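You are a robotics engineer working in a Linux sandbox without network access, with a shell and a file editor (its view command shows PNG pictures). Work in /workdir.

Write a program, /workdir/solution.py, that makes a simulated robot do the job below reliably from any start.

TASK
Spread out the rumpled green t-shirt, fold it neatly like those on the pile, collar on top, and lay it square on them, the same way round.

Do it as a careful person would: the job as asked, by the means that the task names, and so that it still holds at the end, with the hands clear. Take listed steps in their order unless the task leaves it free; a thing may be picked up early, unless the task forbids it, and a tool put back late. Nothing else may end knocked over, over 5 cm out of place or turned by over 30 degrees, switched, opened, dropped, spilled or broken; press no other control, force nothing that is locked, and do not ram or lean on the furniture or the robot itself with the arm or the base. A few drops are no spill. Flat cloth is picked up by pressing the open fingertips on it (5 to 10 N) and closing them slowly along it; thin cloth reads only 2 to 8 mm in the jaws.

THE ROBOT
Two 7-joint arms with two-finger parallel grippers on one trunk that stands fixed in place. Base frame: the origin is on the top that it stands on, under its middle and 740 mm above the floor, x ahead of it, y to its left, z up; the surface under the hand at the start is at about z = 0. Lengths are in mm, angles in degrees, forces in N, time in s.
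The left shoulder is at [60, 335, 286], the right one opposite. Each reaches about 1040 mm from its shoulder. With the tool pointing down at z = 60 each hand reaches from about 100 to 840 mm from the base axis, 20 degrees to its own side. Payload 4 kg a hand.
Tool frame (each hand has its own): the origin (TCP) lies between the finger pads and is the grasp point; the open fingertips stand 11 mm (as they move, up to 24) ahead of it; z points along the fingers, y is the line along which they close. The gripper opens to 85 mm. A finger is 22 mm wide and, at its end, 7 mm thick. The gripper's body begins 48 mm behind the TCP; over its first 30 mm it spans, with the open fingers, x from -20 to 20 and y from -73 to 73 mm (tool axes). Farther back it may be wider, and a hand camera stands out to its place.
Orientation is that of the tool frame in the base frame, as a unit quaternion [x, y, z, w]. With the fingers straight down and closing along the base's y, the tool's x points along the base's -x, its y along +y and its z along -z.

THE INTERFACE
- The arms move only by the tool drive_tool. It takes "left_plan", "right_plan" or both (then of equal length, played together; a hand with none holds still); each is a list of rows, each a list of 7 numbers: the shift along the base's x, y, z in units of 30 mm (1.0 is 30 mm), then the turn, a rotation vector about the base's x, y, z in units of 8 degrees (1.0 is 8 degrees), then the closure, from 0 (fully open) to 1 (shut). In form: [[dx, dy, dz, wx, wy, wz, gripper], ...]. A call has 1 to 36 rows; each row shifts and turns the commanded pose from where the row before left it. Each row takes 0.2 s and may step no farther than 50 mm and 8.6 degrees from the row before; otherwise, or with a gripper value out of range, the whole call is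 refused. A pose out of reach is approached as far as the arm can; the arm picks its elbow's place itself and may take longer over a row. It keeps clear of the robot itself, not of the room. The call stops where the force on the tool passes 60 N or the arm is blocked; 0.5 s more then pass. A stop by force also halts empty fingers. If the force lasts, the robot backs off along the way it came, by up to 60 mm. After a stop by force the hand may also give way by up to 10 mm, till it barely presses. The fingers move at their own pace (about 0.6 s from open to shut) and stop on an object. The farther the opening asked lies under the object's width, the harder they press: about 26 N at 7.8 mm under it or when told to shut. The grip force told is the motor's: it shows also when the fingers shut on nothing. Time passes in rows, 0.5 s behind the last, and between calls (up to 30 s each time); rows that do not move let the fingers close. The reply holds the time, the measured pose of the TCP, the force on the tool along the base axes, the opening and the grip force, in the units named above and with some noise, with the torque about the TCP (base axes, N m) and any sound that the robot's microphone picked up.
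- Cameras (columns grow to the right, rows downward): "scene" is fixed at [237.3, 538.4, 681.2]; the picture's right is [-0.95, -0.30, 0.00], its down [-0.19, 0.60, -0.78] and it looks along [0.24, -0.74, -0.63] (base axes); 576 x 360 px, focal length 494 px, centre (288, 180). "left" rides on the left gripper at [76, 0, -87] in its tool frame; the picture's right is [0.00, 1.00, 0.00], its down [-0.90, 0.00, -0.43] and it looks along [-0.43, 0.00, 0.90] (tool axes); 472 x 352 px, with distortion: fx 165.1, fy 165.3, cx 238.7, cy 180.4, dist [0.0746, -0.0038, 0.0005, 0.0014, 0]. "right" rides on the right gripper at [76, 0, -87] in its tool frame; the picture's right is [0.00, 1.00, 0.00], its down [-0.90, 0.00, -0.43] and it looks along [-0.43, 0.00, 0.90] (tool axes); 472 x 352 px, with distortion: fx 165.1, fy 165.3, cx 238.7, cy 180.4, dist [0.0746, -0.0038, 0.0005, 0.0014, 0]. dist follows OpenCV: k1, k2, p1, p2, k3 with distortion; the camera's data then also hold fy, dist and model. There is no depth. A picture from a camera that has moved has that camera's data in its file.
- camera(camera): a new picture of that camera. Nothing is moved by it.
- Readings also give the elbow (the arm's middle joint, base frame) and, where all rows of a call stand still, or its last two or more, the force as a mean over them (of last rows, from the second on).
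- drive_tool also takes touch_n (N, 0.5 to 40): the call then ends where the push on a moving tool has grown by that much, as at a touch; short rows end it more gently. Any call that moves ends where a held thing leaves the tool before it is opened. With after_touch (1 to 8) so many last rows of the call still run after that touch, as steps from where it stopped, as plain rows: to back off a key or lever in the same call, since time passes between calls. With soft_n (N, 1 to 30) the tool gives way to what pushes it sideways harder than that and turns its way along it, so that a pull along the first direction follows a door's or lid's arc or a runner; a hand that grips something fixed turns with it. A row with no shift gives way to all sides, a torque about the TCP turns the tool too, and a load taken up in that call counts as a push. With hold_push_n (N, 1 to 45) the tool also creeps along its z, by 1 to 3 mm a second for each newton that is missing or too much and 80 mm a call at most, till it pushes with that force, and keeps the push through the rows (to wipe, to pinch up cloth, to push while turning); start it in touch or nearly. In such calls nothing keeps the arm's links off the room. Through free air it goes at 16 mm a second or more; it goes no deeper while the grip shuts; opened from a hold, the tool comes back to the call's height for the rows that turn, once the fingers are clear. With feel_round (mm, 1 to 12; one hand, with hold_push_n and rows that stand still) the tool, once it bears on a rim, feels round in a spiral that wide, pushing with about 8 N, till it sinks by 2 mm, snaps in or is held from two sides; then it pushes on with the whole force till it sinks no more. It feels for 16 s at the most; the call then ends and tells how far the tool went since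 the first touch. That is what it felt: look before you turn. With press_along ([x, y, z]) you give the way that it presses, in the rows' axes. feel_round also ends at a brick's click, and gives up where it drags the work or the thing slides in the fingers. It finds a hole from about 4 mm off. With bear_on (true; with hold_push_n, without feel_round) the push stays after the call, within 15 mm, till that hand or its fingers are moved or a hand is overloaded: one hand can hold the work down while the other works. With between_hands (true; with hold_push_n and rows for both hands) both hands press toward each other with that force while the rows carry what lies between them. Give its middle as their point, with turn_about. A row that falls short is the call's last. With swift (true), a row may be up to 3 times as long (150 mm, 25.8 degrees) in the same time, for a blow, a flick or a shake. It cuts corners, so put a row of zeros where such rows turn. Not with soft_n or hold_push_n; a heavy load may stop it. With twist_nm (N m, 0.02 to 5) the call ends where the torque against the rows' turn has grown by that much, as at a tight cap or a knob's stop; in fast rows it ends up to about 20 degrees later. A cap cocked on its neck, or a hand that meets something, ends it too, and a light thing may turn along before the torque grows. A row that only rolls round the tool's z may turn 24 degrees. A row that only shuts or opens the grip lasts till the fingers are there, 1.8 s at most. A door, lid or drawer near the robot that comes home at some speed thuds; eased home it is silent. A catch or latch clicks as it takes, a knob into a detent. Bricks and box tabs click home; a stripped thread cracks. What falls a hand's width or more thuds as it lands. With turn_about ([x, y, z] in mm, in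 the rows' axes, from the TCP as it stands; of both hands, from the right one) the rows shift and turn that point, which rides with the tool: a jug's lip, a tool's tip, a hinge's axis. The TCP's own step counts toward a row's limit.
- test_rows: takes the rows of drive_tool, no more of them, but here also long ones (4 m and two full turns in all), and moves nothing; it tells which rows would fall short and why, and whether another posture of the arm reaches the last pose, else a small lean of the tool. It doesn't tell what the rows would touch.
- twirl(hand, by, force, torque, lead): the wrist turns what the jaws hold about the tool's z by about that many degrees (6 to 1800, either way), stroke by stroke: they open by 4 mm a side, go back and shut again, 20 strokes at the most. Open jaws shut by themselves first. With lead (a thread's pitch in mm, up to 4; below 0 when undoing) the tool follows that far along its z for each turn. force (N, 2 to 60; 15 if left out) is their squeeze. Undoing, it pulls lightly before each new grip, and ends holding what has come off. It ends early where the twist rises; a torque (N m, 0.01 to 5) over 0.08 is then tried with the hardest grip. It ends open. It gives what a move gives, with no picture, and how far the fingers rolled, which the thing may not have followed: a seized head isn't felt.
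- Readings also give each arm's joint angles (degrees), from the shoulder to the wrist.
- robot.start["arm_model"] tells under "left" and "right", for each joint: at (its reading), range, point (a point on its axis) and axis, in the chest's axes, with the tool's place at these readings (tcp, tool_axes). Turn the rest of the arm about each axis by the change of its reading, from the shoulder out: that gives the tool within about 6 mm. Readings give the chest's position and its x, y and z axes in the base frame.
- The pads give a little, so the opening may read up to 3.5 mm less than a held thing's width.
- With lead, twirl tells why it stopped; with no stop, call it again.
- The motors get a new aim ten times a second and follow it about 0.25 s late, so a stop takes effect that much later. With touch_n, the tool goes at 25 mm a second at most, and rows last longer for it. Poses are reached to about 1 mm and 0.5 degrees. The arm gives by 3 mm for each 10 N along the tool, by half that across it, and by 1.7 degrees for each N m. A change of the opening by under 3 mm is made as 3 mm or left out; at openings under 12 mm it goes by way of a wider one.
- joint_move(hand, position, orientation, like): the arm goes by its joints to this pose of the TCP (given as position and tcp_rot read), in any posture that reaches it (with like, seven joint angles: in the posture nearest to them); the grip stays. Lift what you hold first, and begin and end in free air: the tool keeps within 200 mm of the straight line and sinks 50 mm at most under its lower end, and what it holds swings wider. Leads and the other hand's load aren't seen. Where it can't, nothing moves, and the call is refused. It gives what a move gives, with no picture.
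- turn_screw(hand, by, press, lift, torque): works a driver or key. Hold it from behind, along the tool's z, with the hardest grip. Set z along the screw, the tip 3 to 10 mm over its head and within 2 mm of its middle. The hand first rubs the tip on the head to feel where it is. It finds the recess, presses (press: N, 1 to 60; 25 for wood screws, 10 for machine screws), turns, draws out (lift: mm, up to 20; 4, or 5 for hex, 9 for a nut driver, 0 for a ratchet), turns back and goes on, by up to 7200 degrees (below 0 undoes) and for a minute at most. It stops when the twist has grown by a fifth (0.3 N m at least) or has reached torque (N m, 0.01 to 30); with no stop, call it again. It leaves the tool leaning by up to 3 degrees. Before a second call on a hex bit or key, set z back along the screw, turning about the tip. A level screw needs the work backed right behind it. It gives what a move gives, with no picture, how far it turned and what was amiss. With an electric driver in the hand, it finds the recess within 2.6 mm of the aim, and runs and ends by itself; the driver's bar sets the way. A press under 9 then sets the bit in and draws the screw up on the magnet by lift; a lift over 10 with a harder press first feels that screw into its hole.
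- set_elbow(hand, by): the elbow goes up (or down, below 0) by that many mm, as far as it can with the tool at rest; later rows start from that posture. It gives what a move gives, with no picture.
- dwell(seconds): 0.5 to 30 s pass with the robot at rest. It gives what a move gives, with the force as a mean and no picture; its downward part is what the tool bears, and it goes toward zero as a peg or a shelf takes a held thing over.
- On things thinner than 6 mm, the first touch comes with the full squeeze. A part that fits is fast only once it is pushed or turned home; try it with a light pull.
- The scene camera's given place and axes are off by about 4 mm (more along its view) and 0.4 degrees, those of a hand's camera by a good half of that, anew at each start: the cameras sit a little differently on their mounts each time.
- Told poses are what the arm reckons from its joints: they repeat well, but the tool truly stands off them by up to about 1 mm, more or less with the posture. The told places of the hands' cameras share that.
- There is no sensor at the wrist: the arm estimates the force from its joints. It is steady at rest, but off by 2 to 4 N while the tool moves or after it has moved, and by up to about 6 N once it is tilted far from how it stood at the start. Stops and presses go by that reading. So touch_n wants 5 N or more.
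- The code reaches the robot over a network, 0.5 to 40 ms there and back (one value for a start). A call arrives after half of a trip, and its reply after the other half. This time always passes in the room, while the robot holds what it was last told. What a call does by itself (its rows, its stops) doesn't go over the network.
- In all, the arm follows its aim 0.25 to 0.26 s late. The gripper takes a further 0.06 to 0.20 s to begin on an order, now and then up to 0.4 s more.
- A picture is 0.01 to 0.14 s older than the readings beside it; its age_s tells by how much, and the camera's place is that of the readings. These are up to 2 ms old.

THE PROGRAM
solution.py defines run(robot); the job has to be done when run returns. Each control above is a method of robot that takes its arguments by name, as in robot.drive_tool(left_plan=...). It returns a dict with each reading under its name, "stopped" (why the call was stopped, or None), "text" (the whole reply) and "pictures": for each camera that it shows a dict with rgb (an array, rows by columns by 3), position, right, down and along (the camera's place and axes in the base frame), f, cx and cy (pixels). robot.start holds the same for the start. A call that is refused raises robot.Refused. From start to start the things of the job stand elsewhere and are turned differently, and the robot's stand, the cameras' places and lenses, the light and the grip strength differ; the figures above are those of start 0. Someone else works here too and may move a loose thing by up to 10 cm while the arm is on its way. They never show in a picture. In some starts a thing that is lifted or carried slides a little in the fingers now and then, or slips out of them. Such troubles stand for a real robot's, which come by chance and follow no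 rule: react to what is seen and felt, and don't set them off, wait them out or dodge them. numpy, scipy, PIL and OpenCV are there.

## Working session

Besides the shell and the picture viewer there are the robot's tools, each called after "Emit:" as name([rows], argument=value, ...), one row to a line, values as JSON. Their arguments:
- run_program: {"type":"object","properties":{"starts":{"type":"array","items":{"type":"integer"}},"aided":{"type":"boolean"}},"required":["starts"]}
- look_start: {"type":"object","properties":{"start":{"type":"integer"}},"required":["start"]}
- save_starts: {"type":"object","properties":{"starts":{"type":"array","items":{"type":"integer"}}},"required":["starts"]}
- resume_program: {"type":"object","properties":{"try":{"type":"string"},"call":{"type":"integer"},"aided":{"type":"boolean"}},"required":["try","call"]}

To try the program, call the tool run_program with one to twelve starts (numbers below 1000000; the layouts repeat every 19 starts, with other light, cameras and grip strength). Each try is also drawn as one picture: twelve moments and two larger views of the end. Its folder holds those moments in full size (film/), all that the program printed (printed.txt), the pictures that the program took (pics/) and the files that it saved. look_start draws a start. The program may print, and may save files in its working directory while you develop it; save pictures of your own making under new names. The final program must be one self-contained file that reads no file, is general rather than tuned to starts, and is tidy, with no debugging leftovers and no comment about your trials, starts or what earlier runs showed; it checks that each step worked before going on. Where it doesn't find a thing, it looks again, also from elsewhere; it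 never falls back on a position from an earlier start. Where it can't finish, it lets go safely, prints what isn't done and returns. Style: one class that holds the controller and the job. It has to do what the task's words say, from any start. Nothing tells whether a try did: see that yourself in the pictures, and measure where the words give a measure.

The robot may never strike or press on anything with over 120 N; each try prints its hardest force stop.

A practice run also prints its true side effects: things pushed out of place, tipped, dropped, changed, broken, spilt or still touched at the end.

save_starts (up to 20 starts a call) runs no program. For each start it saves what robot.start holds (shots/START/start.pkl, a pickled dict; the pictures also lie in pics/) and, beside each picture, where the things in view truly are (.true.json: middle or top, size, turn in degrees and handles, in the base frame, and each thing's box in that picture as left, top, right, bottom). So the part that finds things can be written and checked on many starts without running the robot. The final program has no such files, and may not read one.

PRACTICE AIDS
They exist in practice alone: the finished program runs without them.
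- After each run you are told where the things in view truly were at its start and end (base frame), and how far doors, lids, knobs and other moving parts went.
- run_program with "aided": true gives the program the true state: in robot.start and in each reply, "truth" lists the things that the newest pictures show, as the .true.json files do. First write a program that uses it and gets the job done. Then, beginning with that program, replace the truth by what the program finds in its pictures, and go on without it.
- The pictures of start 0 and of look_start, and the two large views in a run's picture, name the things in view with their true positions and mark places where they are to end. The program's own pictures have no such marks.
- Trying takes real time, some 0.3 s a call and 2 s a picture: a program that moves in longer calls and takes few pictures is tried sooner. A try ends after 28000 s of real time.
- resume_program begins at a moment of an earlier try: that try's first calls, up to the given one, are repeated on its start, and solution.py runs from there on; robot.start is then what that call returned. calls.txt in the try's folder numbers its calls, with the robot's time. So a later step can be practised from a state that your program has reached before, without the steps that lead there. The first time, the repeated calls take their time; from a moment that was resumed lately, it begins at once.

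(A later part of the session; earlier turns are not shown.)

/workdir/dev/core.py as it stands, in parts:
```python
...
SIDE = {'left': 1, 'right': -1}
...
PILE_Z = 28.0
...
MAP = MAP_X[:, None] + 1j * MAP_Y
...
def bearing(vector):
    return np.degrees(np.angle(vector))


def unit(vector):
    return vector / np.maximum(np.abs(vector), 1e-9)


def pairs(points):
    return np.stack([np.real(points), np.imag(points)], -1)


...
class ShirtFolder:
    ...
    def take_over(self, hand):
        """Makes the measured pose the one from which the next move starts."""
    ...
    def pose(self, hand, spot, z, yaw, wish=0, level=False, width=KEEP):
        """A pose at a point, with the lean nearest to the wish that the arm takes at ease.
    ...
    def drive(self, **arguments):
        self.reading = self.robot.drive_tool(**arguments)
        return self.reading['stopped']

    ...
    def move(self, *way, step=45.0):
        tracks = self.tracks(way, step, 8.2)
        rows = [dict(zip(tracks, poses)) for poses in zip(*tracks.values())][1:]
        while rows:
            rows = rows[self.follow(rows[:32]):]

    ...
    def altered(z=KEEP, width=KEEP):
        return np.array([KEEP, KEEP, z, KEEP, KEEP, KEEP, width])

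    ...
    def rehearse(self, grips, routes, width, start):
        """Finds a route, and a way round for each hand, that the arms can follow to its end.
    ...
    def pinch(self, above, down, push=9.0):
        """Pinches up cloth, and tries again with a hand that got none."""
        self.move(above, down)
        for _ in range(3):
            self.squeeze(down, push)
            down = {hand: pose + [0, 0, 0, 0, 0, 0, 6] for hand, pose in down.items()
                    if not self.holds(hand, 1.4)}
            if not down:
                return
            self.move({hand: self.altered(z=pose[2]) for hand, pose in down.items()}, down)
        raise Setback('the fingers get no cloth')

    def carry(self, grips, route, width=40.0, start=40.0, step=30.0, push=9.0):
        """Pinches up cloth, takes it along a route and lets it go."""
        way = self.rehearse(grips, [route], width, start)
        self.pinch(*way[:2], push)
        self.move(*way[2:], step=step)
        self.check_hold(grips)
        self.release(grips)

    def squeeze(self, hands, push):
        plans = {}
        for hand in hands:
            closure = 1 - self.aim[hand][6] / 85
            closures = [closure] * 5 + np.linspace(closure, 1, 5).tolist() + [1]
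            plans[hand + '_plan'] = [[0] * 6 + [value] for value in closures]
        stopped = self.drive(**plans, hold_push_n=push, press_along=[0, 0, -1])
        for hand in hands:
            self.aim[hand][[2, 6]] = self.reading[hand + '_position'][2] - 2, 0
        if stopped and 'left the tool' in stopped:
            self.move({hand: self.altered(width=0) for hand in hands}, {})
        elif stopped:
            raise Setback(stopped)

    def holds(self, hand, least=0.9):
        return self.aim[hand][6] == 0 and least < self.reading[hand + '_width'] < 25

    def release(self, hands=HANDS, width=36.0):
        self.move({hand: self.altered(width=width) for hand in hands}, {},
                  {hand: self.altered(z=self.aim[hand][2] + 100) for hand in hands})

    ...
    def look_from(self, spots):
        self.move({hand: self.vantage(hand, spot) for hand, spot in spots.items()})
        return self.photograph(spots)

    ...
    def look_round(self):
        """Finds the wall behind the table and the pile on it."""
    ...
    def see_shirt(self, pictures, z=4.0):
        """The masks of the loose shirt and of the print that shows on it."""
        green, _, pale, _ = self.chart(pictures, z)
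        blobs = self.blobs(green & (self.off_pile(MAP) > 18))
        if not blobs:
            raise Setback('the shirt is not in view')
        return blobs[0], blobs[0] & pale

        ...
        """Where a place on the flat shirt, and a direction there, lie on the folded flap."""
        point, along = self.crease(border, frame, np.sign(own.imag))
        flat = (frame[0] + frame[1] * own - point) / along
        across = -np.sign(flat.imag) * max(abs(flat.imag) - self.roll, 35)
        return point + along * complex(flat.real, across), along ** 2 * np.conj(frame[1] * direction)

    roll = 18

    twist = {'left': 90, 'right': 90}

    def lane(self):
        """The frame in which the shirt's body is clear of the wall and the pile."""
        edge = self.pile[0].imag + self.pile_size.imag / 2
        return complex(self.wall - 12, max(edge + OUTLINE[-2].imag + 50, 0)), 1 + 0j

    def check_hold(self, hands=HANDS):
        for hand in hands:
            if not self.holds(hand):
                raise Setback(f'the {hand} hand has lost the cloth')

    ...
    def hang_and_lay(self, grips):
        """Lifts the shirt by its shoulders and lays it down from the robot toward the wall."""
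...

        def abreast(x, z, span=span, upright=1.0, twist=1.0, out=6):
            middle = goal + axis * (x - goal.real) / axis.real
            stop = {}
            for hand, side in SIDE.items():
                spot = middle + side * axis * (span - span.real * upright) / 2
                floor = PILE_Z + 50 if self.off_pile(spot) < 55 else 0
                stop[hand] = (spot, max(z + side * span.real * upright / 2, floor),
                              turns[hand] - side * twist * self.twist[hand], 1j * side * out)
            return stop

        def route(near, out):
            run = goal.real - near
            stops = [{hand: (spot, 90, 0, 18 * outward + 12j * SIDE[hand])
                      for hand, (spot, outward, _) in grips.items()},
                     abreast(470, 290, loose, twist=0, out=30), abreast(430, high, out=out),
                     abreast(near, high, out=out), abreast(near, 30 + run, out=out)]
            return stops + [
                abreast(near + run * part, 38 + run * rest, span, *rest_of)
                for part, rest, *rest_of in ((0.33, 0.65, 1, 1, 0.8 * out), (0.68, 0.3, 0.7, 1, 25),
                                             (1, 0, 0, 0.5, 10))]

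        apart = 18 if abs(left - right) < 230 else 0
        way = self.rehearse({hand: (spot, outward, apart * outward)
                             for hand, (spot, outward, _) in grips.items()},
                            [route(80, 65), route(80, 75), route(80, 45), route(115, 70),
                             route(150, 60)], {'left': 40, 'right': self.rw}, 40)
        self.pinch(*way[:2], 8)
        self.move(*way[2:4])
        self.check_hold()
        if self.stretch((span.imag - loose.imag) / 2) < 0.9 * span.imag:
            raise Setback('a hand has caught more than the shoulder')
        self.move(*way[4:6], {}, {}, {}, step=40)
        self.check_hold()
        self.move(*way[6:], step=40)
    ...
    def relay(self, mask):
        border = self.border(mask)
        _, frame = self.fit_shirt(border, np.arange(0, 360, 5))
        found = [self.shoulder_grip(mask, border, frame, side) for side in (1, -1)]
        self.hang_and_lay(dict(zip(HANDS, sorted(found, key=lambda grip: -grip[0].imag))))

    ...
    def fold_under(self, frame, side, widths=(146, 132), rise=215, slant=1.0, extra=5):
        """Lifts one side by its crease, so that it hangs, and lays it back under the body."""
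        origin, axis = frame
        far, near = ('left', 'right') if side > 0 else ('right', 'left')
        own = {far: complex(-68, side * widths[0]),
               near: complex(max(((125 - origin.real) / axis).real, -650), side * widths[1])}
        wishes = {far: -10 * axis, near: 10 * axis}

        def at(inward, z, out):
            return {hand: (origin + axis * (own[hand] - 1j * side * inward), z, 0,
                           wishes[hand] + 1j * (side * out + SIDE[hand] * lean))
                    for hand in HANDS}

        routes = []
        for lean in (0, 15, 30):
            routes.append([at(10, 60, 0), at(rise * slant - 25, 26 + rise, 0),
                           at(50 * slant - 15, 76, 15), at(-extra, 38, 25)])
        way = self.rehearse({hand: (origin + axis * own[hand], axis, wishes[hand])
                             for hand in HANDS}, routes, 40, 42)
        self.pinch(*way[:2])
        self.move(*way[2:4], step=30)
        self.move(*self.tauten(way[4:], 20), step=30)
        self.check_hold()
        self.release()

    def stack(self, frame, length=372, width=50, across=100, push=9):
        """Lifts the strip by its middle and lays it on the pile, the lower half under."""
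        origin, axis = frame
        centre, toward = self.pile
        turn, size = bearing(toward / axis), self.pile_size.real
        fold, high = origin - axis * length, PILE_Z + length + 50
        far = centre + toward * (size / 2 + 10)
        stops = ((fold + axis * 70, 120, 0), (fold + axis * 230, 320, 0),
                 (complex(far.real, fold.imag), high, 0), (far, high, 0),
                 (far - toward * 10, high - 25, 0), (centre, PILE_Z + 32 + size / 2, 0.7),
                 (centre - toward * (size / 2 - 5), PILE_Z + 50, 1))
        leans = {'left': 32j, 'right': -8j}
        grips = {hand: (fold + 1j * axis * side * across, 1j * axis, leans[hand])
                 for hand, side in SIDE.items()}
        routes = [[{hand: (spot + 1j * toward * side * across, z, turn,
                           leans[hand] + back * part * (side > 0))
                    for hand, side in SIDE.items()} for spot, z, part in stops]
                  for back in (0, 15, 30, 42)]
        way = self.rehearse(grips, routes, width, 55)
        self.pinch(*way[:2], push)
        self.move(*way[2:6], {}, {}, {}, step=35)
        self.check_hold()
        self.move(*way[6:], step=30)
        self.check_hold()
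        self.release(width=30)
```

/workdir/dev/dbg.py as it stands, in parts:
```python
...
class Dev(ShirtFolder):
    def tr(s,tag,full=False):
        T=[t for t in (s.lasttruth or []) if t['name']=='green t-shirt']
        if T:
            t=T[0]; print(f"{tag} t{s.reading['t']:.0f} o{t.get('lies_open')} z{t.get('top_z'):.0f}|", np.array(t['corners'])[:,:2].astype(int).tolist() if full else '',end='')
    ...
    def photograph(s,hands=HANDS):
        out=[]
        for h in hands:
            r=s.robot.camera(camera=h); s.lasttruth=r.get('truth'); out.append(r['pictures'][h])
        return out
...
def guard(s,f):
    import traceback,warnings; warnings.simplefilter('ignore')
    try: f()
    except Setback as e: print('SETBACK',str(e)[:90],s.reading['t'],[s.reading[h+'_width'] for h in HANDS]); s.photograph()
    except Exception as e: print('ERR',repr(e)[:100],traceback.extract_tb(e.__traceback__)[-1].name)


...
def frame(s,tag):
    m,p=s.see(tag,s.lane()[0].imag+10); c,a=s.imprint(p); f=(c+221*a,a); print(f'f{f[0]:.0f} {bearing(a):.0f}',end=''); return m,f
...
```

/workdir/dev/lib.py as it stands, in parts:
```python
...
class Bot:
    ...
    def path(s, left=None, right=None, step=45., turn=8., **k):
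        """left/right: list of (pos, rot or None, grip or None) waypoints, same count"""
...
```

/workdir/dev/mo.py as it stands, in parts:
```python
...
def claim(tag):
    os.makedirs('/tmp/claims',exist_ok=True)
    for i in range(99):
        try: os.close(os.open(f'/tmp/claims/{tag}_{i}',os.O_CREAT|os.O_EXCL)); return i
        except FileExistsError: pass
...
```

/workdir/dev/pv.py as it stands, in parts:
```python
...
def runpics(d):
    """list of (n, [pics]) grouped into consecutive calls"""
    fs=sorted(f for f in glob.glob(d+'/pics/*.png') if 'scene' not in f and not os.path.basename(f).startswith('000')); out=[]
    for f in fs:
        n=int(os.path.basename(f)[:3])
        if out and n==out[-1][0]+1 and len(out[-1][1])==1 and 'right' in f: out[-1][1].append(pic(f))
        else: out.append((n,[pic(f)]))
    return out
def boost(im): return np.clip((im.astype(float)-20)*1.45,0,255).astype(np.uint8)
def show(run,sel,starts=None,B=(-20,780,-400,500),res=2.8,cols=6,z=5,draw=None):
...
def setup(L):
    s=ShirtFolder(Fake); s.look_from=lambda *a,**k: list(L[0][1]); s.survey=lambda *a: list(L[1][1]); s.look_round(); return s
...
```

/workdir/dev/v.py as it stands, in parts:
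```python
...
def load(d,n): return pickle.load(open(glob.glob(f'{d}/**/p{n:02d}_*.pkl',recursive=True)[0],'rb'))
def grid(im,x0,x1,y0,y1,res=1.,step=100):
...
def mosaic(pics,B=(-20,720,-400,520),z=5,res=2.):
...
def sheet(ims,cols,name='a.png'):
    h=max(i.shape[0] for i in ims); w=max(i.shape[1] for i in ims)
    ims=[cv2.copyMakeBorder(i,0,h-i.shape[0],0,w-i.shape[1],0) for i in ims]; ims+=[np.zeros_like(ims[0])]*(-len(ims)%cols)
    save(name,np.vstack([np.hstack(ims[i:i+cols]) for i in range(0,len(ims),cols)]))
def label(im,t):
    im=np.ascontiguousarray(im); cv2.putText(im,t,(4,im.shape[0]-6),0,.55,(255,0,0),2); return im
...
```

Emit:
run_program(starts=[0,1,2,3,4,5,6,7,9,12,16,18], aided=true)

```text
start 0: the program ran to its end; ended at 62 s after 36 calls; force stops 0; side effects: none; picture: runs/029_start0/film.png
truly, at the start (base frame, mm): green t-shirt middle [368.0, 57.0, 9.0], its own corners (two of the hem, then the upper outer ends) [[257.0, -39.0, 10.0], [419.0, -54.0, 38.0], [339.0, -225.0, 1.0], [268.0, 67.0, 7.0]], the middle of its top edge [598.0, 60.0, 2.0], 39% lying open; folded green t-shirt middle [345.0, -491.0, 29.0], turned -89.0 degrees; folded green t-shirt middle [363.0, -498.0, 9.0], turned -91.0 degrees
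truly, at the end (base frame, mm): green t-shirt middle [365.0, 27.0, 6.0], its own corners (two of the hem, then the upper outer ends) [[43.0, 181.0, 13.0], [80.0, -182.0, 2.0], [498.0, -308.0, 1.0], [512.0, 366.0, 8.0]], the middle of its top edge [648.0, 30.0, 12.0], 83% lying open
v 1  p 3.1 4.4 st282>454  lay t45 o0.76 z49| f683+14j 1 tip (-259+259j) p 3.7 slv t62 o0.83 z35| f680+38j 3

start 1: the program ran to its end; ended at 66 s after 36 calls; force stops 0; side effects: none; picture: runs/029_start1/film.png
truly, at the start (base frame, mm): green t-shirt middle [357.0, -19.0, 9.0], its own corners (two of the hem, then the upper outer ends) [[294.0, -151.0, 10.0], [449.0, -99.0, 38.0], [445.0, -288.0, 1.0], [262.0, -50.0, 7.0]], the middle of its top edge [566.0, 78.0, 2.0], 39% lying open; folded green t-shirt middle [395.0, -491.0, 29.0], turned -89.0 degrees; folded green t-shirt middle [413.0, -498.0, 9.0], turned -91.0 degrees
truly, at the end (base frame, mm): green t-shirt middle [423.0, 28.0, 4.0], its own corners (two of the hem, then the upper outer ends) [[80.0, 263.0, 10.0], [87.0, -165.0, 2.0], [547.0, -301.0, 1.0], [562.0, 359.0, 15.0]], the middle of its top edge [720.0, 27.0, 2.0], 91% lying open
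v 4  p 3.2 3.6 st268>473  lay t48 o0.84 z29| f734+3j -2 tip (-273+226j) p 3.2 slv t66 o0.91 z29| f736+16j -3

start 2: the program ran to its end; ended at 16 s after 21 calls; force stops 1, the hardest at 60 N; side effects: show tee is still touched; picture: runs/029_start2/film.png
truly, at the start (base frame, mm): green t-shirt middle [388.0, 4.0, 9.0], its own corners (two of the hem, then the upper outer ends) [[342.0, -135.0, 10.0], [489.0, -65.0, 38.0], [507.0, -253.0, 1.0], [298.0, -38.0, 7.0]], the middle of its top edge [585.0, 124.0, 2.0], 39% lying open; folded green t-shirt middle [395.0, -491.0, 29.0], turned -89.0 degrees; folded green t-shirt middle [413.0, -498.0, 9.0], turned -91.0 degrees
truly, at the end (base frame, mm): green t-shirt middle [398.0, -2.0, 9.0], its own corners (two of the hem, then the upper outer ends) [[357.0, -143.0, 10.0], [500.0, -68.0, 36.0], [515.0, -228.0, 6.0], [312.0, -49.0, 7.0]], the middle of its top edge [585.0, 123.0, 2.0], 36% lying open; folded green t-shirt middle [395.0, -491.0, 29.0], turned -89.0 degrees; folded green t-shirt middle [413.0, -498.0, 9.0], turned -91.0 degrees
v 8 SETBACK stopped in row 10 (right hand): the force on the tool passed its limit at 60 N (the readin 15.5 [2.9, 4.8]

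start 3: the program ran to its end; ended at 73 s after 37 calls; force stops 0; side effects: show tee is still touched; picture: runs/029_start3/film.png
truly, at the start (base frame, mm): green t-shirt middle [306.0, -22.0, 9.0], its own corners (two of the hem, then the upper outer ends) [[229.0, -146.0, 10.0], [388.0, -112.0, 38.0], [363.0, -299.0, 1.0], [209.0, -42.0, 7.0]], the middle of its top edge [525.0, 50.0, 2.0], 39% lying open; folded green t-shirt middle [345.0, -541.0, 29.0], turned -89.0 degrees; folded green t-shirt middle [363.0, -548.0, 9.0], turned -91.0 degrees
truly, at the end (base frame, mm): green t-shirt middle [425.0, 119.0, 6.0], its own corners (two of the hem, then the upper outer ends) [[98.0, 302.0, 2.0], [100.0, -103.0, 13.0], [533.0, -200.0, 7.0], [481.0, 358.0, 25.0]], the middle of its top edge [699.0, 103.0, 2.0], 81% lying open
v 2  p 3.5 4.9 st280>450  lay t50 o0.76 z35| f697+7j -3 tip (-300+95j) p 8.9 slv t73 o0.81 z40| f744+126j -1

start 4: the program ran to its end; ended at 76 s after 37 calls; force stops 0; side effects: none; picture: runs/029_start4/film.png
truly, at the start (base frame, mm): green t-shirt middle [353.0, 100.0, 9.0], its own corners (two of the hem, then the upper outer ends) [[284.0, -29.0, 10.0], [441.0, 16.0, 38.0], [427.0, -173.0, 1.0], [257.0, 73.0, 7.0]], the middle of its top edge [567.0, 186.0, 2.0], 39% lying open; folded green t-shirt middle [395.0, -391.0, 29.0], turned -89.0 degrees; folded green t-shirt middle [413.0, -398.0, 9.0], turned -91.0 degrees
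truly, at the end (base frame, mm): green t-shirt middle [428.0, 49.0, 6.0], its own corners (two of the hem, then the upper outer ends) [[98.0, 257.0, 5.0], [88.0, -189.0, 3.0], [578.0, -276.0, 1.0], [511.0, 336.0, 30.0]], the middle of its top edge [707.0, 66.0, 2.0], 86% lying open
v 9  RS9 p 4.4 4.8 st275>484  lay t53 o0.83 z46| f728+24j 0 tip (-276+217j) p 2.3 slv t76 o0.86 z46| f743+31j -3

start 5: the program ran to its end; ended at 59 s after 36 calls; force stops 0; side effects: none; picture: runs/029_start5/film.png
truly, at the start (base frame, mm): green t-shirt middle [390.0, -33.0, 9.0], its own corners (two of the hem, then the upper outer ends) [[303.0, -150.0, 10.0], [465.0, -130.0, 38.0], [423.0, -314.0, 1.0], [291.0, -45.0, 7.0]], the middle of its top edge [615.0, 19.0, 2.0], 39% lying open; folded green t-shirt middle [395.0, -541.0, 29.0], turned -89.0 degrees; folded green t-shirt middle [413.0, -548.0, 9.0], turned -91.0 degrees
truly, at the end (base frame, mm): green t-shirt middle [422.0, 1.0, 4.0], its own corners (two of the hem, then the upper outer ends) [[83.0, 236.0, 10.0], [87.0, -217.0, 2.0], [601.0, -337.0, 1.0], [557.0, 342.0, 14.0]], the middle of its top edge [711.0, 8.0, 2.0], 91% lying open
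v 0  p 3.6 4.8 st279>453  lay t42 o0.86 z28| f737+0j 0 tip (-257+255j) p 3.2 slv t59 o0.91 z29| f736+1j 0

start 6: the program ran to its end; ended at 70 s after 36 calls; force stops 0; side effects: none; picture: runs/029_start6/film.png
truly, at the start (base frame, mm): green t-shirt middle [377.0, 4.0, 9.0], its own corners (two of the hem, then the upper outer ends) [[340.0, -137.0, 10.0], [483.0, -58.0, 38.0], [513.0, -244.0, 1.0], [290.0, -44.0, 7.0]], the middle of its top edge [566.0, 137.0, 2.0], 39% lying open
truly, at the end (base frame, mm): green t-shirt middle [437.0, 55.0, 4.0], its own corners (two of the hem, then the upper outer ends) [[92.0, 286.0, 2.0], [99.0, -146.0, 4.0], [589.0, -299.0, 4.0], [557.0, 344.0, 18.0]], the middle of its top edge [719.0, 43.0, 13.0], 90% lying open
v 10  p 3.7 4.8 st262>487  lay t50 o0.85 z31| f730-18j -3 tip (-275+215j) p 3.9 slv t70 o0.9 z27| f758+34j -4

start 7: the program ran to its end; ended at 82 s after 38 calls; force stops 0; side effects: none; picture: runs/029_start7/film.png
truly, at the start (base frame, mm): green t-shirt middle [379.0, 38.0, 9.0], its own corners (two of the hem, then the upper outer ends) [[282.0, -72.0, 10.0], [445.0, -65.0, 38.0], [388.0, -245.0, 1.0], [279.0, 34.0, 7.0]], the middle of its top edge [607.0, 72.0, 2.0], 39% lying open; folded green t-shirt middle [395.0, -491.0, 29.0], turned -89.0 degrees; folded green t-shirt middle [413.0, -498.0, 9.0], turned -91.0 degrees
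truly, at the end (base frame, mm): green t-shirt middle [414.0, 13.0, 4.0], its own corners (two of the hem, then the upper outer ends) [[62.0, 237.0, 2.0], [80.0, -210.0, 2.0], [571.0, -322.0, 2.0], [570.0, 354.0, 4.0]], the middle of its top edge [711.0, 20.0, 8.0], 91% lying open
v 3  p 3.5 4.4 st273>475  lay t46 o0.86 z32| f732+10j -0 tip (-256+248j) p 0.0 p 2.4 slv t82 o0.91 z23| f732+11j -0

start 9: the program ran to its end; ended at 81 s after 33 calls; force stops 0; side effects: none; picture: runs/029_start9/film.png
truly, at the start (base frame, mm): green t-shirt middle [406.0, 117.0, 9.0], its own corners (two of the hem, then the upper outer ends) [[323.0, -4.0, 10.0], [484.0, 23.0, 38.0], [450.0, -163.0, 1.0], [307.0, 101.0, 7.0]], the middle of its top edge [628.0, 178.0, 2.0], 39% lying open; folded green t-shirt middle [395.0, -391.0, 29.0], turned -89.0 degrees
truly, at the end (base frame, mm): green t-shirt middle [393.0, 2.0, 9.0], its own corners (two of the hem, then the upper outer ends) [[111.0, 192.0, 2.0], [88.0, -179.0, 2.0], [552.0, -284.0, 41.0], [453.0, 273.0, 1.0]], the middle of its top edge [691.0, 39.0, 5.0], 80% lying open; folded green t-shirt middle [395.0, -391.0, 29.0], turned -89.0 degrees; folded green t-shirt middle [413.0, -398.0, 9.0], turned -91.0 degrees
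v 7  RS8 p 3.1 5.2 st288>463  [rjoint 6  29.0 8.0 ) [rjoint 6  21.0 5.0 ) [rjoint 6  20.0 5.0 ) [rjoint 6  28.0 7.0 ) lay t59 o0.8 z60| f676+29j 9 tip (-181+277j) p 0.0 p 0.0 p 0.0SETBACK the fingers get no cloth 80.7 [57.7, 84.8]

start 12: the program ran to its end; ended at 64 s after 36 calls; force stops 0; side effects: none; picture: runs/029_start12/film.png
truly, at the start (base frame, mm): green t-shirt middle [434.0, 36.0, 9.0], its own corners (two of the hem, then the upper outer ends) [[335.0, -73.0, 10.0], [499.0, -68.0, 38.0], [440.0, -248.0, 1.0], [335.0, 33.0, 7.0]], the middle of its top edge [663.0, 67.0, 2.0], 39% lying open; folded green t-shirt middle [395.0, -491.0, 29.0], turned -89.0 degrees; folded green t-shirt middle [413.0, -498.0, 9.0], turned -91.0 degrees
truly, at the end (base frame, mm): green t-shirt middle [470.0, 115.0, 6.0], its own corners (two of the hem, then the upper outer ends) [[141.0, 365.0, 2.0], [142.0, -80.0, 4.0], [620.0, -228.0, 8.0], [533.0, 310.0, 29.0]], the middle of its top edge [739.0, 101.0, 2.0], 83% lying open
v 11  p 3.6 7.2 st265>485  lay t46 o0.85 z30| f750+5j -2 tip (-281+155j) p 3.1 slv t64 o0.83 z36| f798+95j -4

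start 16: the program ran to its end; ended at 67 s after 36 calls; force stops 0; side effects: none; picture: runs/029_start16/film.png
truly, at the start (base frame, mm): green t-shirt middle [395.0, 64.0, 9.0], its own corners (two of the hem, then the upper outer ends) [[312.0, -57.0, 10.0], [473.0, -30.0, 38.0], [439.0, -216.0, 1.0], [296.0, 48.0, 7.0]], the middle of its top edge [617.0, 126.0, 2.0], 39% lying open; folded green t-shirt middle [345.0, -441.0, 29.0], turned -89.0 degrees; folded green t-shirt middle [363.0, -448.0, 9.0], turned -91.0 degrees
truly, at the end (base frame, mm): green t-shirt middle [398.0, 45.0, 5.0], its own corners (two of the hem, then the upper outer ends) [[66.0, 247.0, 2.0], [88.0, -159.0, 2.0], [559.0, -298.0, 1.0], [482.0, 293.0, 24.0]], the middle of its top edge [682.0, 40.0, 2.0], 86% lying open
v 5  p 3.2 6.8 st267>473  lay t45 o0.8 z49| f692-7j -0 tip (-270+166j) p 2.0 slv t67 o0.86 z33| f716+31j -4

start 18: the program ran to its end; ended at 28 s after 26 calls; force stops 0; side effects: show tee is still touched; picture: runs/029_start18/film.png
truly, at the start (base frame, mm): green t-shirt middle [426.0, -6.0, 9.0], its own corners (two of the hem, then the upper outer ends) [[315.0, -102.0, 10.0], [477.0, -117.0, 38.0], [397.0, -288.0, 1.0], [326.0, 4.0, 7.0]], the middle of its top edge [656.0, -3.0, 2.0], 39% lying open; folded green t-shirt middle [395.0, -541.0, 29.0], turned -89.0 degrees; folded green t-shirt middle [413.0, -548.0, 9.0], turned -91.0 degrees
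truly, at the end (base frame, mm): green t-shirt middle [428.0, -6.0, 9.0], its own corners (two of the hem, then the upper outer ends) [[317.0, -101.0, 10.0], [479.0, -114.0, 38.0], [402.0, -286.0, 1.0], [327.0, 5.0, 7.0]], the middle of its top edge [655.0, -1.0, 2.0], 38% lying open; folded green t-shirt middle [395.0, -541.0, 29.0], turned -89.0 degrees; folded green t-shirt middle [413.0, -548.0, 9.0], turned -91.0 degrees
v 6  p 3.7 0.0 p 0.0 p 0.0SETBACK the fingers get no cloth 27.9 [3.7, 70.0]
```

```bash
cd /workdir/dev; python -c "
from pv import *
show('029',[2,3],starts=[0,1,3,4,5,6,7,12,16],B=(-10,760,-370,420),res=2.45,cols=6)
"; tail -4 /workdir/runs/029_start2/calls.txt; cat /workdir/runs/029_start2/printed.txt
```

```text
18 11.2 s drive_tool
19 15.5 s drive_tool
20 15.5 s camera
21 15.5 s camera
v 8 SETBACK stopped in row 10 (right hand): the force on the tool passed its limit at 60 N (the readin 15.5 [2.9, 4.8]
```

View /workdir/dev/a.png

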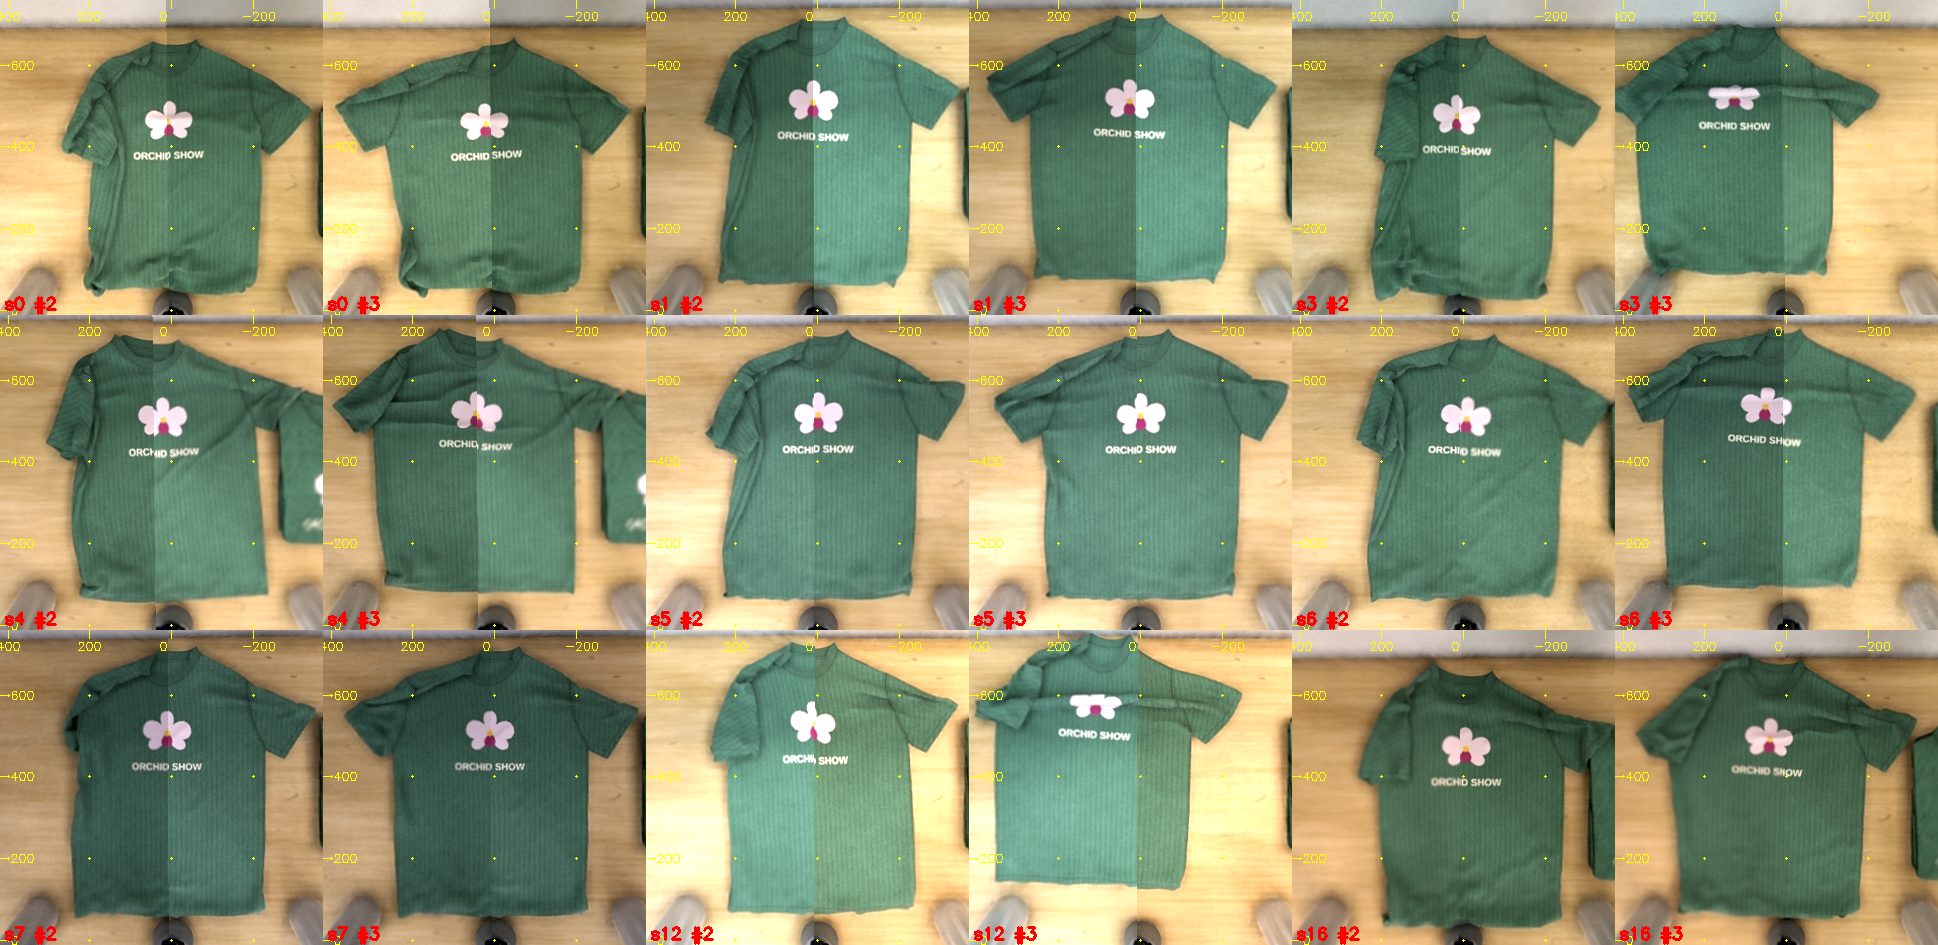

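```bash
cd /workdir
cat runs/029_start18/calls.txt | tail -14 | tr '\n' ';'
cat > /workdir/solution.py <<'E'
import sys; sys.path.insert(0,'/workdir/dev')
from dbg import *
def run(robot):
    s=Dev(robot)
    def sh(t,h='right'): r=s.reading; print(t,r['t'],r[h+'_position'],r[h+'_contact_force'],r[h+'_width'],r['stopped'])
    sh('L','left'); sh('0'); print(s.aim['right'].round(),s.reading['right_joint angles'])
    g=1-s.aim['right'][6]/85
    for i in range(3): s.drive(right_plan=[[0]*6+[g]]*4,hold_push_n=8,press_along=[0,0,-1]); sh('p')
    for c in np.linspace(g,1,5)[1:]: s.drive(right_plan=[[0]*6+[c]]*1,hold_push_n=8,press_along=[0,0,-1]); sh('c')
    s.photograph()
E
```

```text
13 7.4 s test_rows;14 7.4 s test_rows;15 7.5 s test_rows;16 7.5 s test_rows;17 7.5 s test_rows;18 12.3 s drive_tool;19 16.4 s drive_tool;20 17.9 s drive_tool;21 20.8 s drive_tool;22 22.7 s drive_tool;23 26.4 s drive_tool;24 27.9 s drive_tool;25 27.9 s camera;26 27.9 s camera;
```

Emit:
resume_program(try="029_start18", call=18, aided=true)

```text
start 18: the program ran to its end; ended at 21 s after 9 calls; force stops 0; side effects: show tee is still touched; picture: runs/030_start18/film.png
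truly, at the start (base frame, mm): green t-shirt middle [426.0, -6.0, 9.0], its own corners (two of the hem, then the upper outer ends) [[315.0, -102.0, 10.0], [477.0, -117.0, 38.0], [397.0, -288.0, 1.0], [326.0, 4.0, 7.0]], the middle of its top edge [656.0, -3.0, 2.0], 39% lying open; folded green t-shirt middle [395.0, -541.0, 29.0], turned -89.0 degrees; folded green t-shirt middle [413.0, -548.0, 9.0], turned -91.0 degrees
truly, at the end (base frame, mm): green t-shirt middle [427.0, -17.0, 10.0], its own corners (two of the hem, then the upper outer ends) [[321.0, -118.0, 10.0], [483.0, -127.0, 37.0], [397.0, -268.0, 1.0], [329.0, -14.0, 7.0]], the middle of its top edge [655.0, -7.0, 2.0], 37% lying open; folded green t-shirt middle [395.0, -541.0, 29.0], turned -89.0 degrees; folded green t-shirt middle [413.0, -548.0, 9.0], turned -91.0 degrees
L 12.3 [544.4, 46.1, 39.9] [-0.7, -0.3, 0.4] 40.5 None
0 12.3 [416.3, -216.8, 40.2] [0.7, -1.1, 1.4] 51.7 None
[ 416. -217.   40.   -0.   -0. -145.   52.] [-2.8, 38.3, -28.3, 119.2, 35.1, 30.7, -16.1]
p 13.6 [416.4, -217.5, 33.3] [0.0, 0.8, 1.0] 51.7 None
p 14.9 [416.1, -216.7, 25.9] [-0.9, 0.4, 0.5] 51.7 None
p 16.2 [416.9, -217.2, 22.5] [-1.0, 0.6, 8.7] 52.0 None
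c 17.1 [417.7, -216.3, 24.4] [0.7, 0.7, 9.9] 40.5 None
c 18.4 [417.7, -216.2, 25.9] [1.9, 3.4, 8.1] 24.8 None
c 19.5 [417.2, -216.4, 26.2] [0.8, 3.0, 8.4] 13.3 None
c 21.0 [417.3, -216.3, 26.3] [0.3, 3.5, 6.7] 4.1 None
```

```bash
cd /workdir/dev; python - <<'E'
from pv import *
import json
for st in (1,18):
    for f in ('scene','right','left'):
        for t in json.load(open(f'/workdir/shots/{st}/pics/000_{f}.true.json'))['things']:
            if 'neck' not in t: print(st,f,t)
ims=[]
for st in (1,18):
    L=runpics(f'/workdir/runs/029_start{st}'); s=setup(L); print(s.pile,s.pile_size)
    y=round(s.pile[0].imag,-1); B=(150,650,y-210,y+210)
    for z in (39,15):
        im=grid(boost(mosaic([L[0][1][1]],B,z=z,res=.9)),*B,.9,100); ims.append(label(im,f'z{z}'))
sheet(ims,4)
E
```

```text
1 scene {'name': 'folded green t-shirt', 'centre': [395.0, -491.0, 29.0], 'size': [286.0, 372.0, 20.0], 'yaw': -89.0, 'tilt': 0, 'foot_top_z': [20.0, 39.0], 'box': [28, 86, 216, 194]}
1 scene {'name': 'folded green t-shirt', 'centre': [413.0, -498.0, 9.0], 'size': [286.0, 372.0, 20.0], 'yaw': -91.0, 'tilt': 0, 'foot_top_z': [-4.0, 22.0], 'box': [28, 142, 213, 201]}
1 right {'name': 'folded green t-shirt', 'centre': [395.0, -491.0, 29.0], 'size': [286.0, 372.0, 20.0], 'yaw': -89.0, 'tilt': 0, 'foot_top_z': [20.0, 39.0], 'box': [-29, -19, 178, 181]}
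1 right {'name': 'folded green t-shirt', 'centre': [413.0, -498.0, 9.0], 'size': [286.0, 372.0, 20.0], 'yaw': -91.0, 'tilt': 0, 'foot_top_z': [-4.0, 22.0], 'box': [137, -4, 175, 179]}
1 left {'name': 'folded green t-shirt', 'centre': [395.0, -491.0, 29.0], 'size': [286.0, 372.0, 20.0], 'yaw': -89.0, 'tilt': 0, 'foot_top_z': [20.0, 39.0], 'box': [-16, 172, -8, 194]}
1 left {'name': 'folded green t-shirt', 'centre': [413.0, -498.0, 9.0], 'size': [286.0, 372.0, 20.0], 'yaw': -91.0, 'tilt': 0, 'foot_top_z': [-4.0, 22.0], 'box': [-16, 158, 2, 201]}
18 scene {'name': 'folded green t-shirt', 'centre': [395.0, -541.0, 29.0], 'size': [286.0, 372.0, 20.0], 'yaw': -89.0, 'tilt': 0, 'foot_top_z': [20.0, 39.0]}
18 scene {'name': 'folded green t-shirt', 'centre': [413.0, -548.0, 9.0], 'size': [286.0, 372.0, 20.0], 'yaw': -91.0, 'tilt': 0, 'foot_top_z': [-4.0, 22.0]}
18 right {'name': 'folded green t-shirt', 'centre': [395.0, -541.0, 29.0], 'size': [286.0, 372.0, 20.0], 'yaw': -89.0, 'tilt': 0, 'foot_top_z': [20.0, 39.0], 'box': [-29, -19, 196, 185]}
18 right {'name': 'folded green t-shirt', 'centre': [413.0, -548.0, 9.0], 'size': [286.0, 372.0, 20.0], 'yaw': -91.0, 'tilt': 0, 'foot_top_z': [-4.0, 22.0], 'box': [163, -3, 192, 183]}
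18 left {'name': 'folded green t-shirt', 'centre': [395.0, -541.0, 29.0], 'size': [286.0, 372.0, 20.0], 'yaw': -89.0, 'tilt': 0, 'foot_top_z': [20.0, 39.0]}
18 left {'name': 'folded green t-shirt', 'centre': [413.0, -548.0, 9.0], 'size': [286.0, 372.0, 20.0], 'yaw': -91.0, 'tilt': 0, 'foot_top_z': [-4.0, 22.0]}
(np.complex128(391.80808091807063-491.3382849307828j), np.complex128(0.999751765143654+0.02228021750674727j)) (356.4972800284123+279.7349683698032j)
(np.complex128(389.59029137651515-543.3385954849348j), np.complex128(0.9997794758152574+0.020999993775453897j)) (353.51705042954615+276.3846487150715j)
```

View /workdir/dev/a.png

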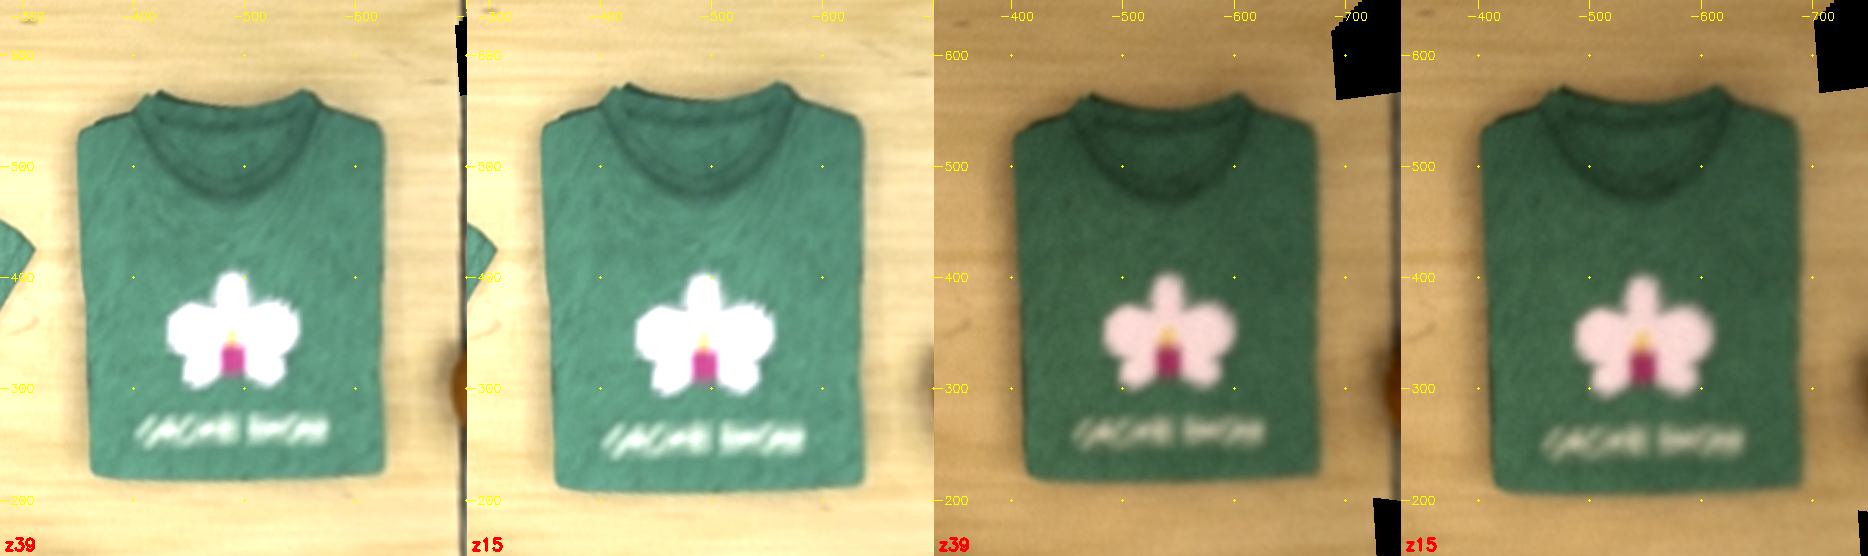

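```bash
cd /workdir/dev; python - <<'E'
s=open('core.py').read()
a=s.index("    def squeeze(self"); b=s.index("    def holds(self")
s=s[:a]+'''    def press(self, hands, push):
        """Lets the open fingertips sink onto the cloth till they bear on it."""
        for _ in range(6):
            before = {hand: self.reading[hand + '_position'][2] for hand in hands}
            stopped = self.drive(hold_push_n=push, press_along=[0, 0, -1], **{
                hand + '_plan': [[0] * 6 + [1 - self.aim[hand][6] / 85]] * 6 for hand in hands})
            if stopped or all(self.reading[hand + '_contact_force'][2] > push - 1.5
                              or before[hand] - self.reading[hand + '_position'][2] < 1
                              for hand in hands):
                break

    def squeeze(self, hands, push):
        self.press(hands, push)
        plans = {}
        for hand in hands:
            closures = np.linspace(1 - self.aim[hand][6] / 85, 1, 7).tolist() + [1]
            plans[hand + '_plan'] = [[0] * 6 + [value] for value in closures]
        stopped = self.drive(**plans, hold_push_n=push, press_along=[0, 0, -1])
        for hand in hands:
            self.aim[hand][6] = 0
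            self.take_over(hand)
            self.aim[hand][2] -= 0 if stopped else 2
        if stopped:
            self.move({hand: self.altered(width=0) for hand in hands}, {})

'''+s[b:]
s=s.replace('''        self.move(above, down)
        for _ in range(3):''','''        self.move(above, {hand: pose + [0, 0, 18, 0, 0, 0, 0] for hand, pose in down.items()})
        self.move(down, step=9)
        for _ in range(3):''').replace('''        self.move(above, {hand: pose + [0, 0, 18, 0, 0, 0, 0] for hand, pose in down.items()})
        self.move(down, step=9)
''','''        self.move(above, {hand: pose + [0, 0, 12, 0, 0, 0, 0] for hand, pose in down.items()}, down)
''')
s=s.replace("self.move({hand: self.altered(z=pose[2]) for hand, pose in down.items()}, down)","self.move({hand: self.altered(z=pose[2] + 8) for hand, pose in down.items()},\n                      {hand: pose + [0, 0, 8, 0, 0, 0, 0] for hand, pose in down.items()}, down)")
s=s.replace("{'left': 40, 'right': self.rw}, 40)","{'left': 40, 'right': self.rw}, 33)").replace("routes, 40, 42)","routes, 40, 33)").replace("    rw = 52","    rw = 44")
s=s.replace("turns[hand] - side * twist * self.twist[hand], 1j * side * out)","turns[hand] - side * self.twist[hand][twist], 1j * side * out)")
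s=s.replace("upright=1.0, twist=1.0, out=6","upright=1.0, twist=1, out=6")
s=s.replace('''((0.33, 0.65, 1, 1, 0.8 * out), (0.68, 0.3, 0.7, 1, 25),
                                             (1, 0, 0, 0.5, 10))''','''((0.33, 0.65, 1, 2, 0.8 * out), (0.68, 0.3, 0.7, 3, 25),
                                             (1, 0, 0, 4, 10))''')
s=s.replace("twist = {'left': 90, 'right': 90}","twist = {'left': (0, -45, -45, -45, -25), 'right': (0,) * 5}")
a=s.index("    def stack(self")
s=s[:a]+'''    def stack(self, frame, width=46, across=116, push=9, end=0):
        """Lifts the strip by its middle and lays it on the pile, the lower half under."""
        origin, axis = frame
        centre, toward = self.pile
        turn, size = bearing(toward / axis), self.pile_size.real + 12
        fold, high = origin - axis * size, PILE_Z + size + 60
        far = centre + toward * (size / 2 + 10)
        stops = ((fold + axis * 70, 120, 0), (fold + axis * 210, 310, 0),
                 (complex(far.real, fold.imag), high, 0), (far, high, 0),
                 (far - toward * 10, high - 30, 0), (centre, PILE_Z + 32 + size / 2, 0.7),
                 (centre - toward * (size / 2 - 8 + end), PILE_Z + 48, 1))
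        leans = {'left': 25j, 'right': -8j}
        grips = {hand: (fold + 1j * axis * side * across, 1j * axis, leans[hand])
                 for hand, side in SIDE.items()}
        routes = [[{hand: (spot + 1j * toward * side * (across + 6), z, turn,
                           leans[hand] + back * part * (side > 0))
                    for hand, side in SIDE.items()} for spot, z, part in stops]
                  for back in (0, 15, 30, 42)]
        way = self.rehearse(grips, routes, width, 36)
        self.pinch(*way[:2], push)
        self.move(*way[2:6], {}, {}, {}, {}, step=35)
        self.check_hold()
        self.move(*way[6:], step=30)
        self.check_hold()
        self.release(width=30)

    def swing_out(self, mask, frame, side):
        """Takes a sleeve that lies along the body by its outer edge and turns it outward."""
        origin, axis = frame
        hand = 'left' if side > 0 else 'right'

        def at(own):
            return origin + axis * complex(own.real, side * own.imag)

        own = (MAP[mask] - origin) / axis
        band = own[(own.real < -190) & (own.real > -262)]
        outer = band[side * band.imag > (side * band.imag).max() - 8]
        grip = complex(np.clip(outer.real.mean(), -250, -205), (side * outer.imag).max() - 14)
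        pivot = -82 + 160j
        radius = abs(grip - pivot)
        goal = pivot + (radius + 6) * unit(-166 + 335j - pivot)
        turn = side * bearing((goal - pivot) / (grip - pivot))
        route = [{hand: (at(spot), z, turn * part, 0)} for spot, z, part in (
            (grip + 4 + 10j, 65, 0), (pivot + (radius - 8) * unit(grip + goal - 2 * pivot), 70, 0.5),
            (goal, 40, 1))]
        self.carry({hand: (at(grip), at(grip) - at(pivot), 0)}, route, 40, 36, 25, 8)

    def wipe(self, hand, start, end, push=5, width=60):
        """Draws the open fingertips over the cloth."""
        way = self.rehearse({hand: (start, end - start, -22)}, [[{hand: (end, 30, 0, -22)}]], width, 36)
        self.move(*way[:2])
        self.press([hand], push)
        rows = int(abs(end - start) / 10)
        self.drive(hold_push_n=push, press_along=[0, 0, -1], **{
            hand + '_plan': [[*pairs((end - start) / rows / 30).tolist(), 0, 0, 0, 0, 1 - width / 85]] * rows})
        self.take_over(hand)
        self.move({hand: self.altered(z=120)})
'''
open('core.py','w').write(s)
E
cat > /workdir/solution.py <<'E'
import sys; sys.path.insert(0,'/workdir/dev')
from dbg import *
def run(robot):
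    v=claim('j'); s=Dev(robot); print('v',v,end=' ')
    def job():
        m=s.see_shirt(s.look_round())[0]
        tw=[(0,-100,-70,-35,-20),(0,-110,-100,-30,0),(0,-90,-40,-40,-60),(0,-45,-45,-45,-110)][v] if v<4 else (0,-45,-45,-45,-25)
        s.twist={'left':tw,'right':(0,)*5}; s.flap_own=[-86+165j,-78+165j][v%2]
        s.relay(m); m,f=frame(s,'lay'); s.swing_out(m,f,1); m,f=frame(s,'slv'); P=lambda z:f[0]+f[1]*z
        own=(MAP[m]-f[0])/f[1]
        if 4<=v<8:
            e=own.real[abs(own.imag-115)<6].max(); print(f' e{e:.0f}',end='')
            s.wipe('left',P(e-16+110j),P(e+38+131j),[3,6][v//2%2]); m,f=frame(s,'wipe')
        if v>=8:
            G={}
            for h,sd in SIDE.items():
                lat=[270,300][v%2]; e=own.real[abs(own.imag-sd*lat)<6].max(); g=complex(e-44,sd*lat); G[h]=(P(g),f[1]*complex(-.4,sd*.9),g)
            s.twist={'left':(0,)*5,'right':(0,)*5}; s.taut=[1.02,1.05][v//2%2]; s.hang_and_lay(G); m,f=frame(s,'lay2')
        ex=[5,15,25][v%3]
        s.fold_under(f,1,extra=ex); m,f=frame(s,'L')
        s.fold_under(f,-1,extra=ex); m,f=frame(s,'R')
        s.stack(f,width=[40,50,60][v//4]); s.look_from({'left':400+300j}); s.look_from({'right':complex(425,s.pile[0].imag)}); s.tr('end',True)
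    guard(s,job)
E
```

```text
(no output)
```

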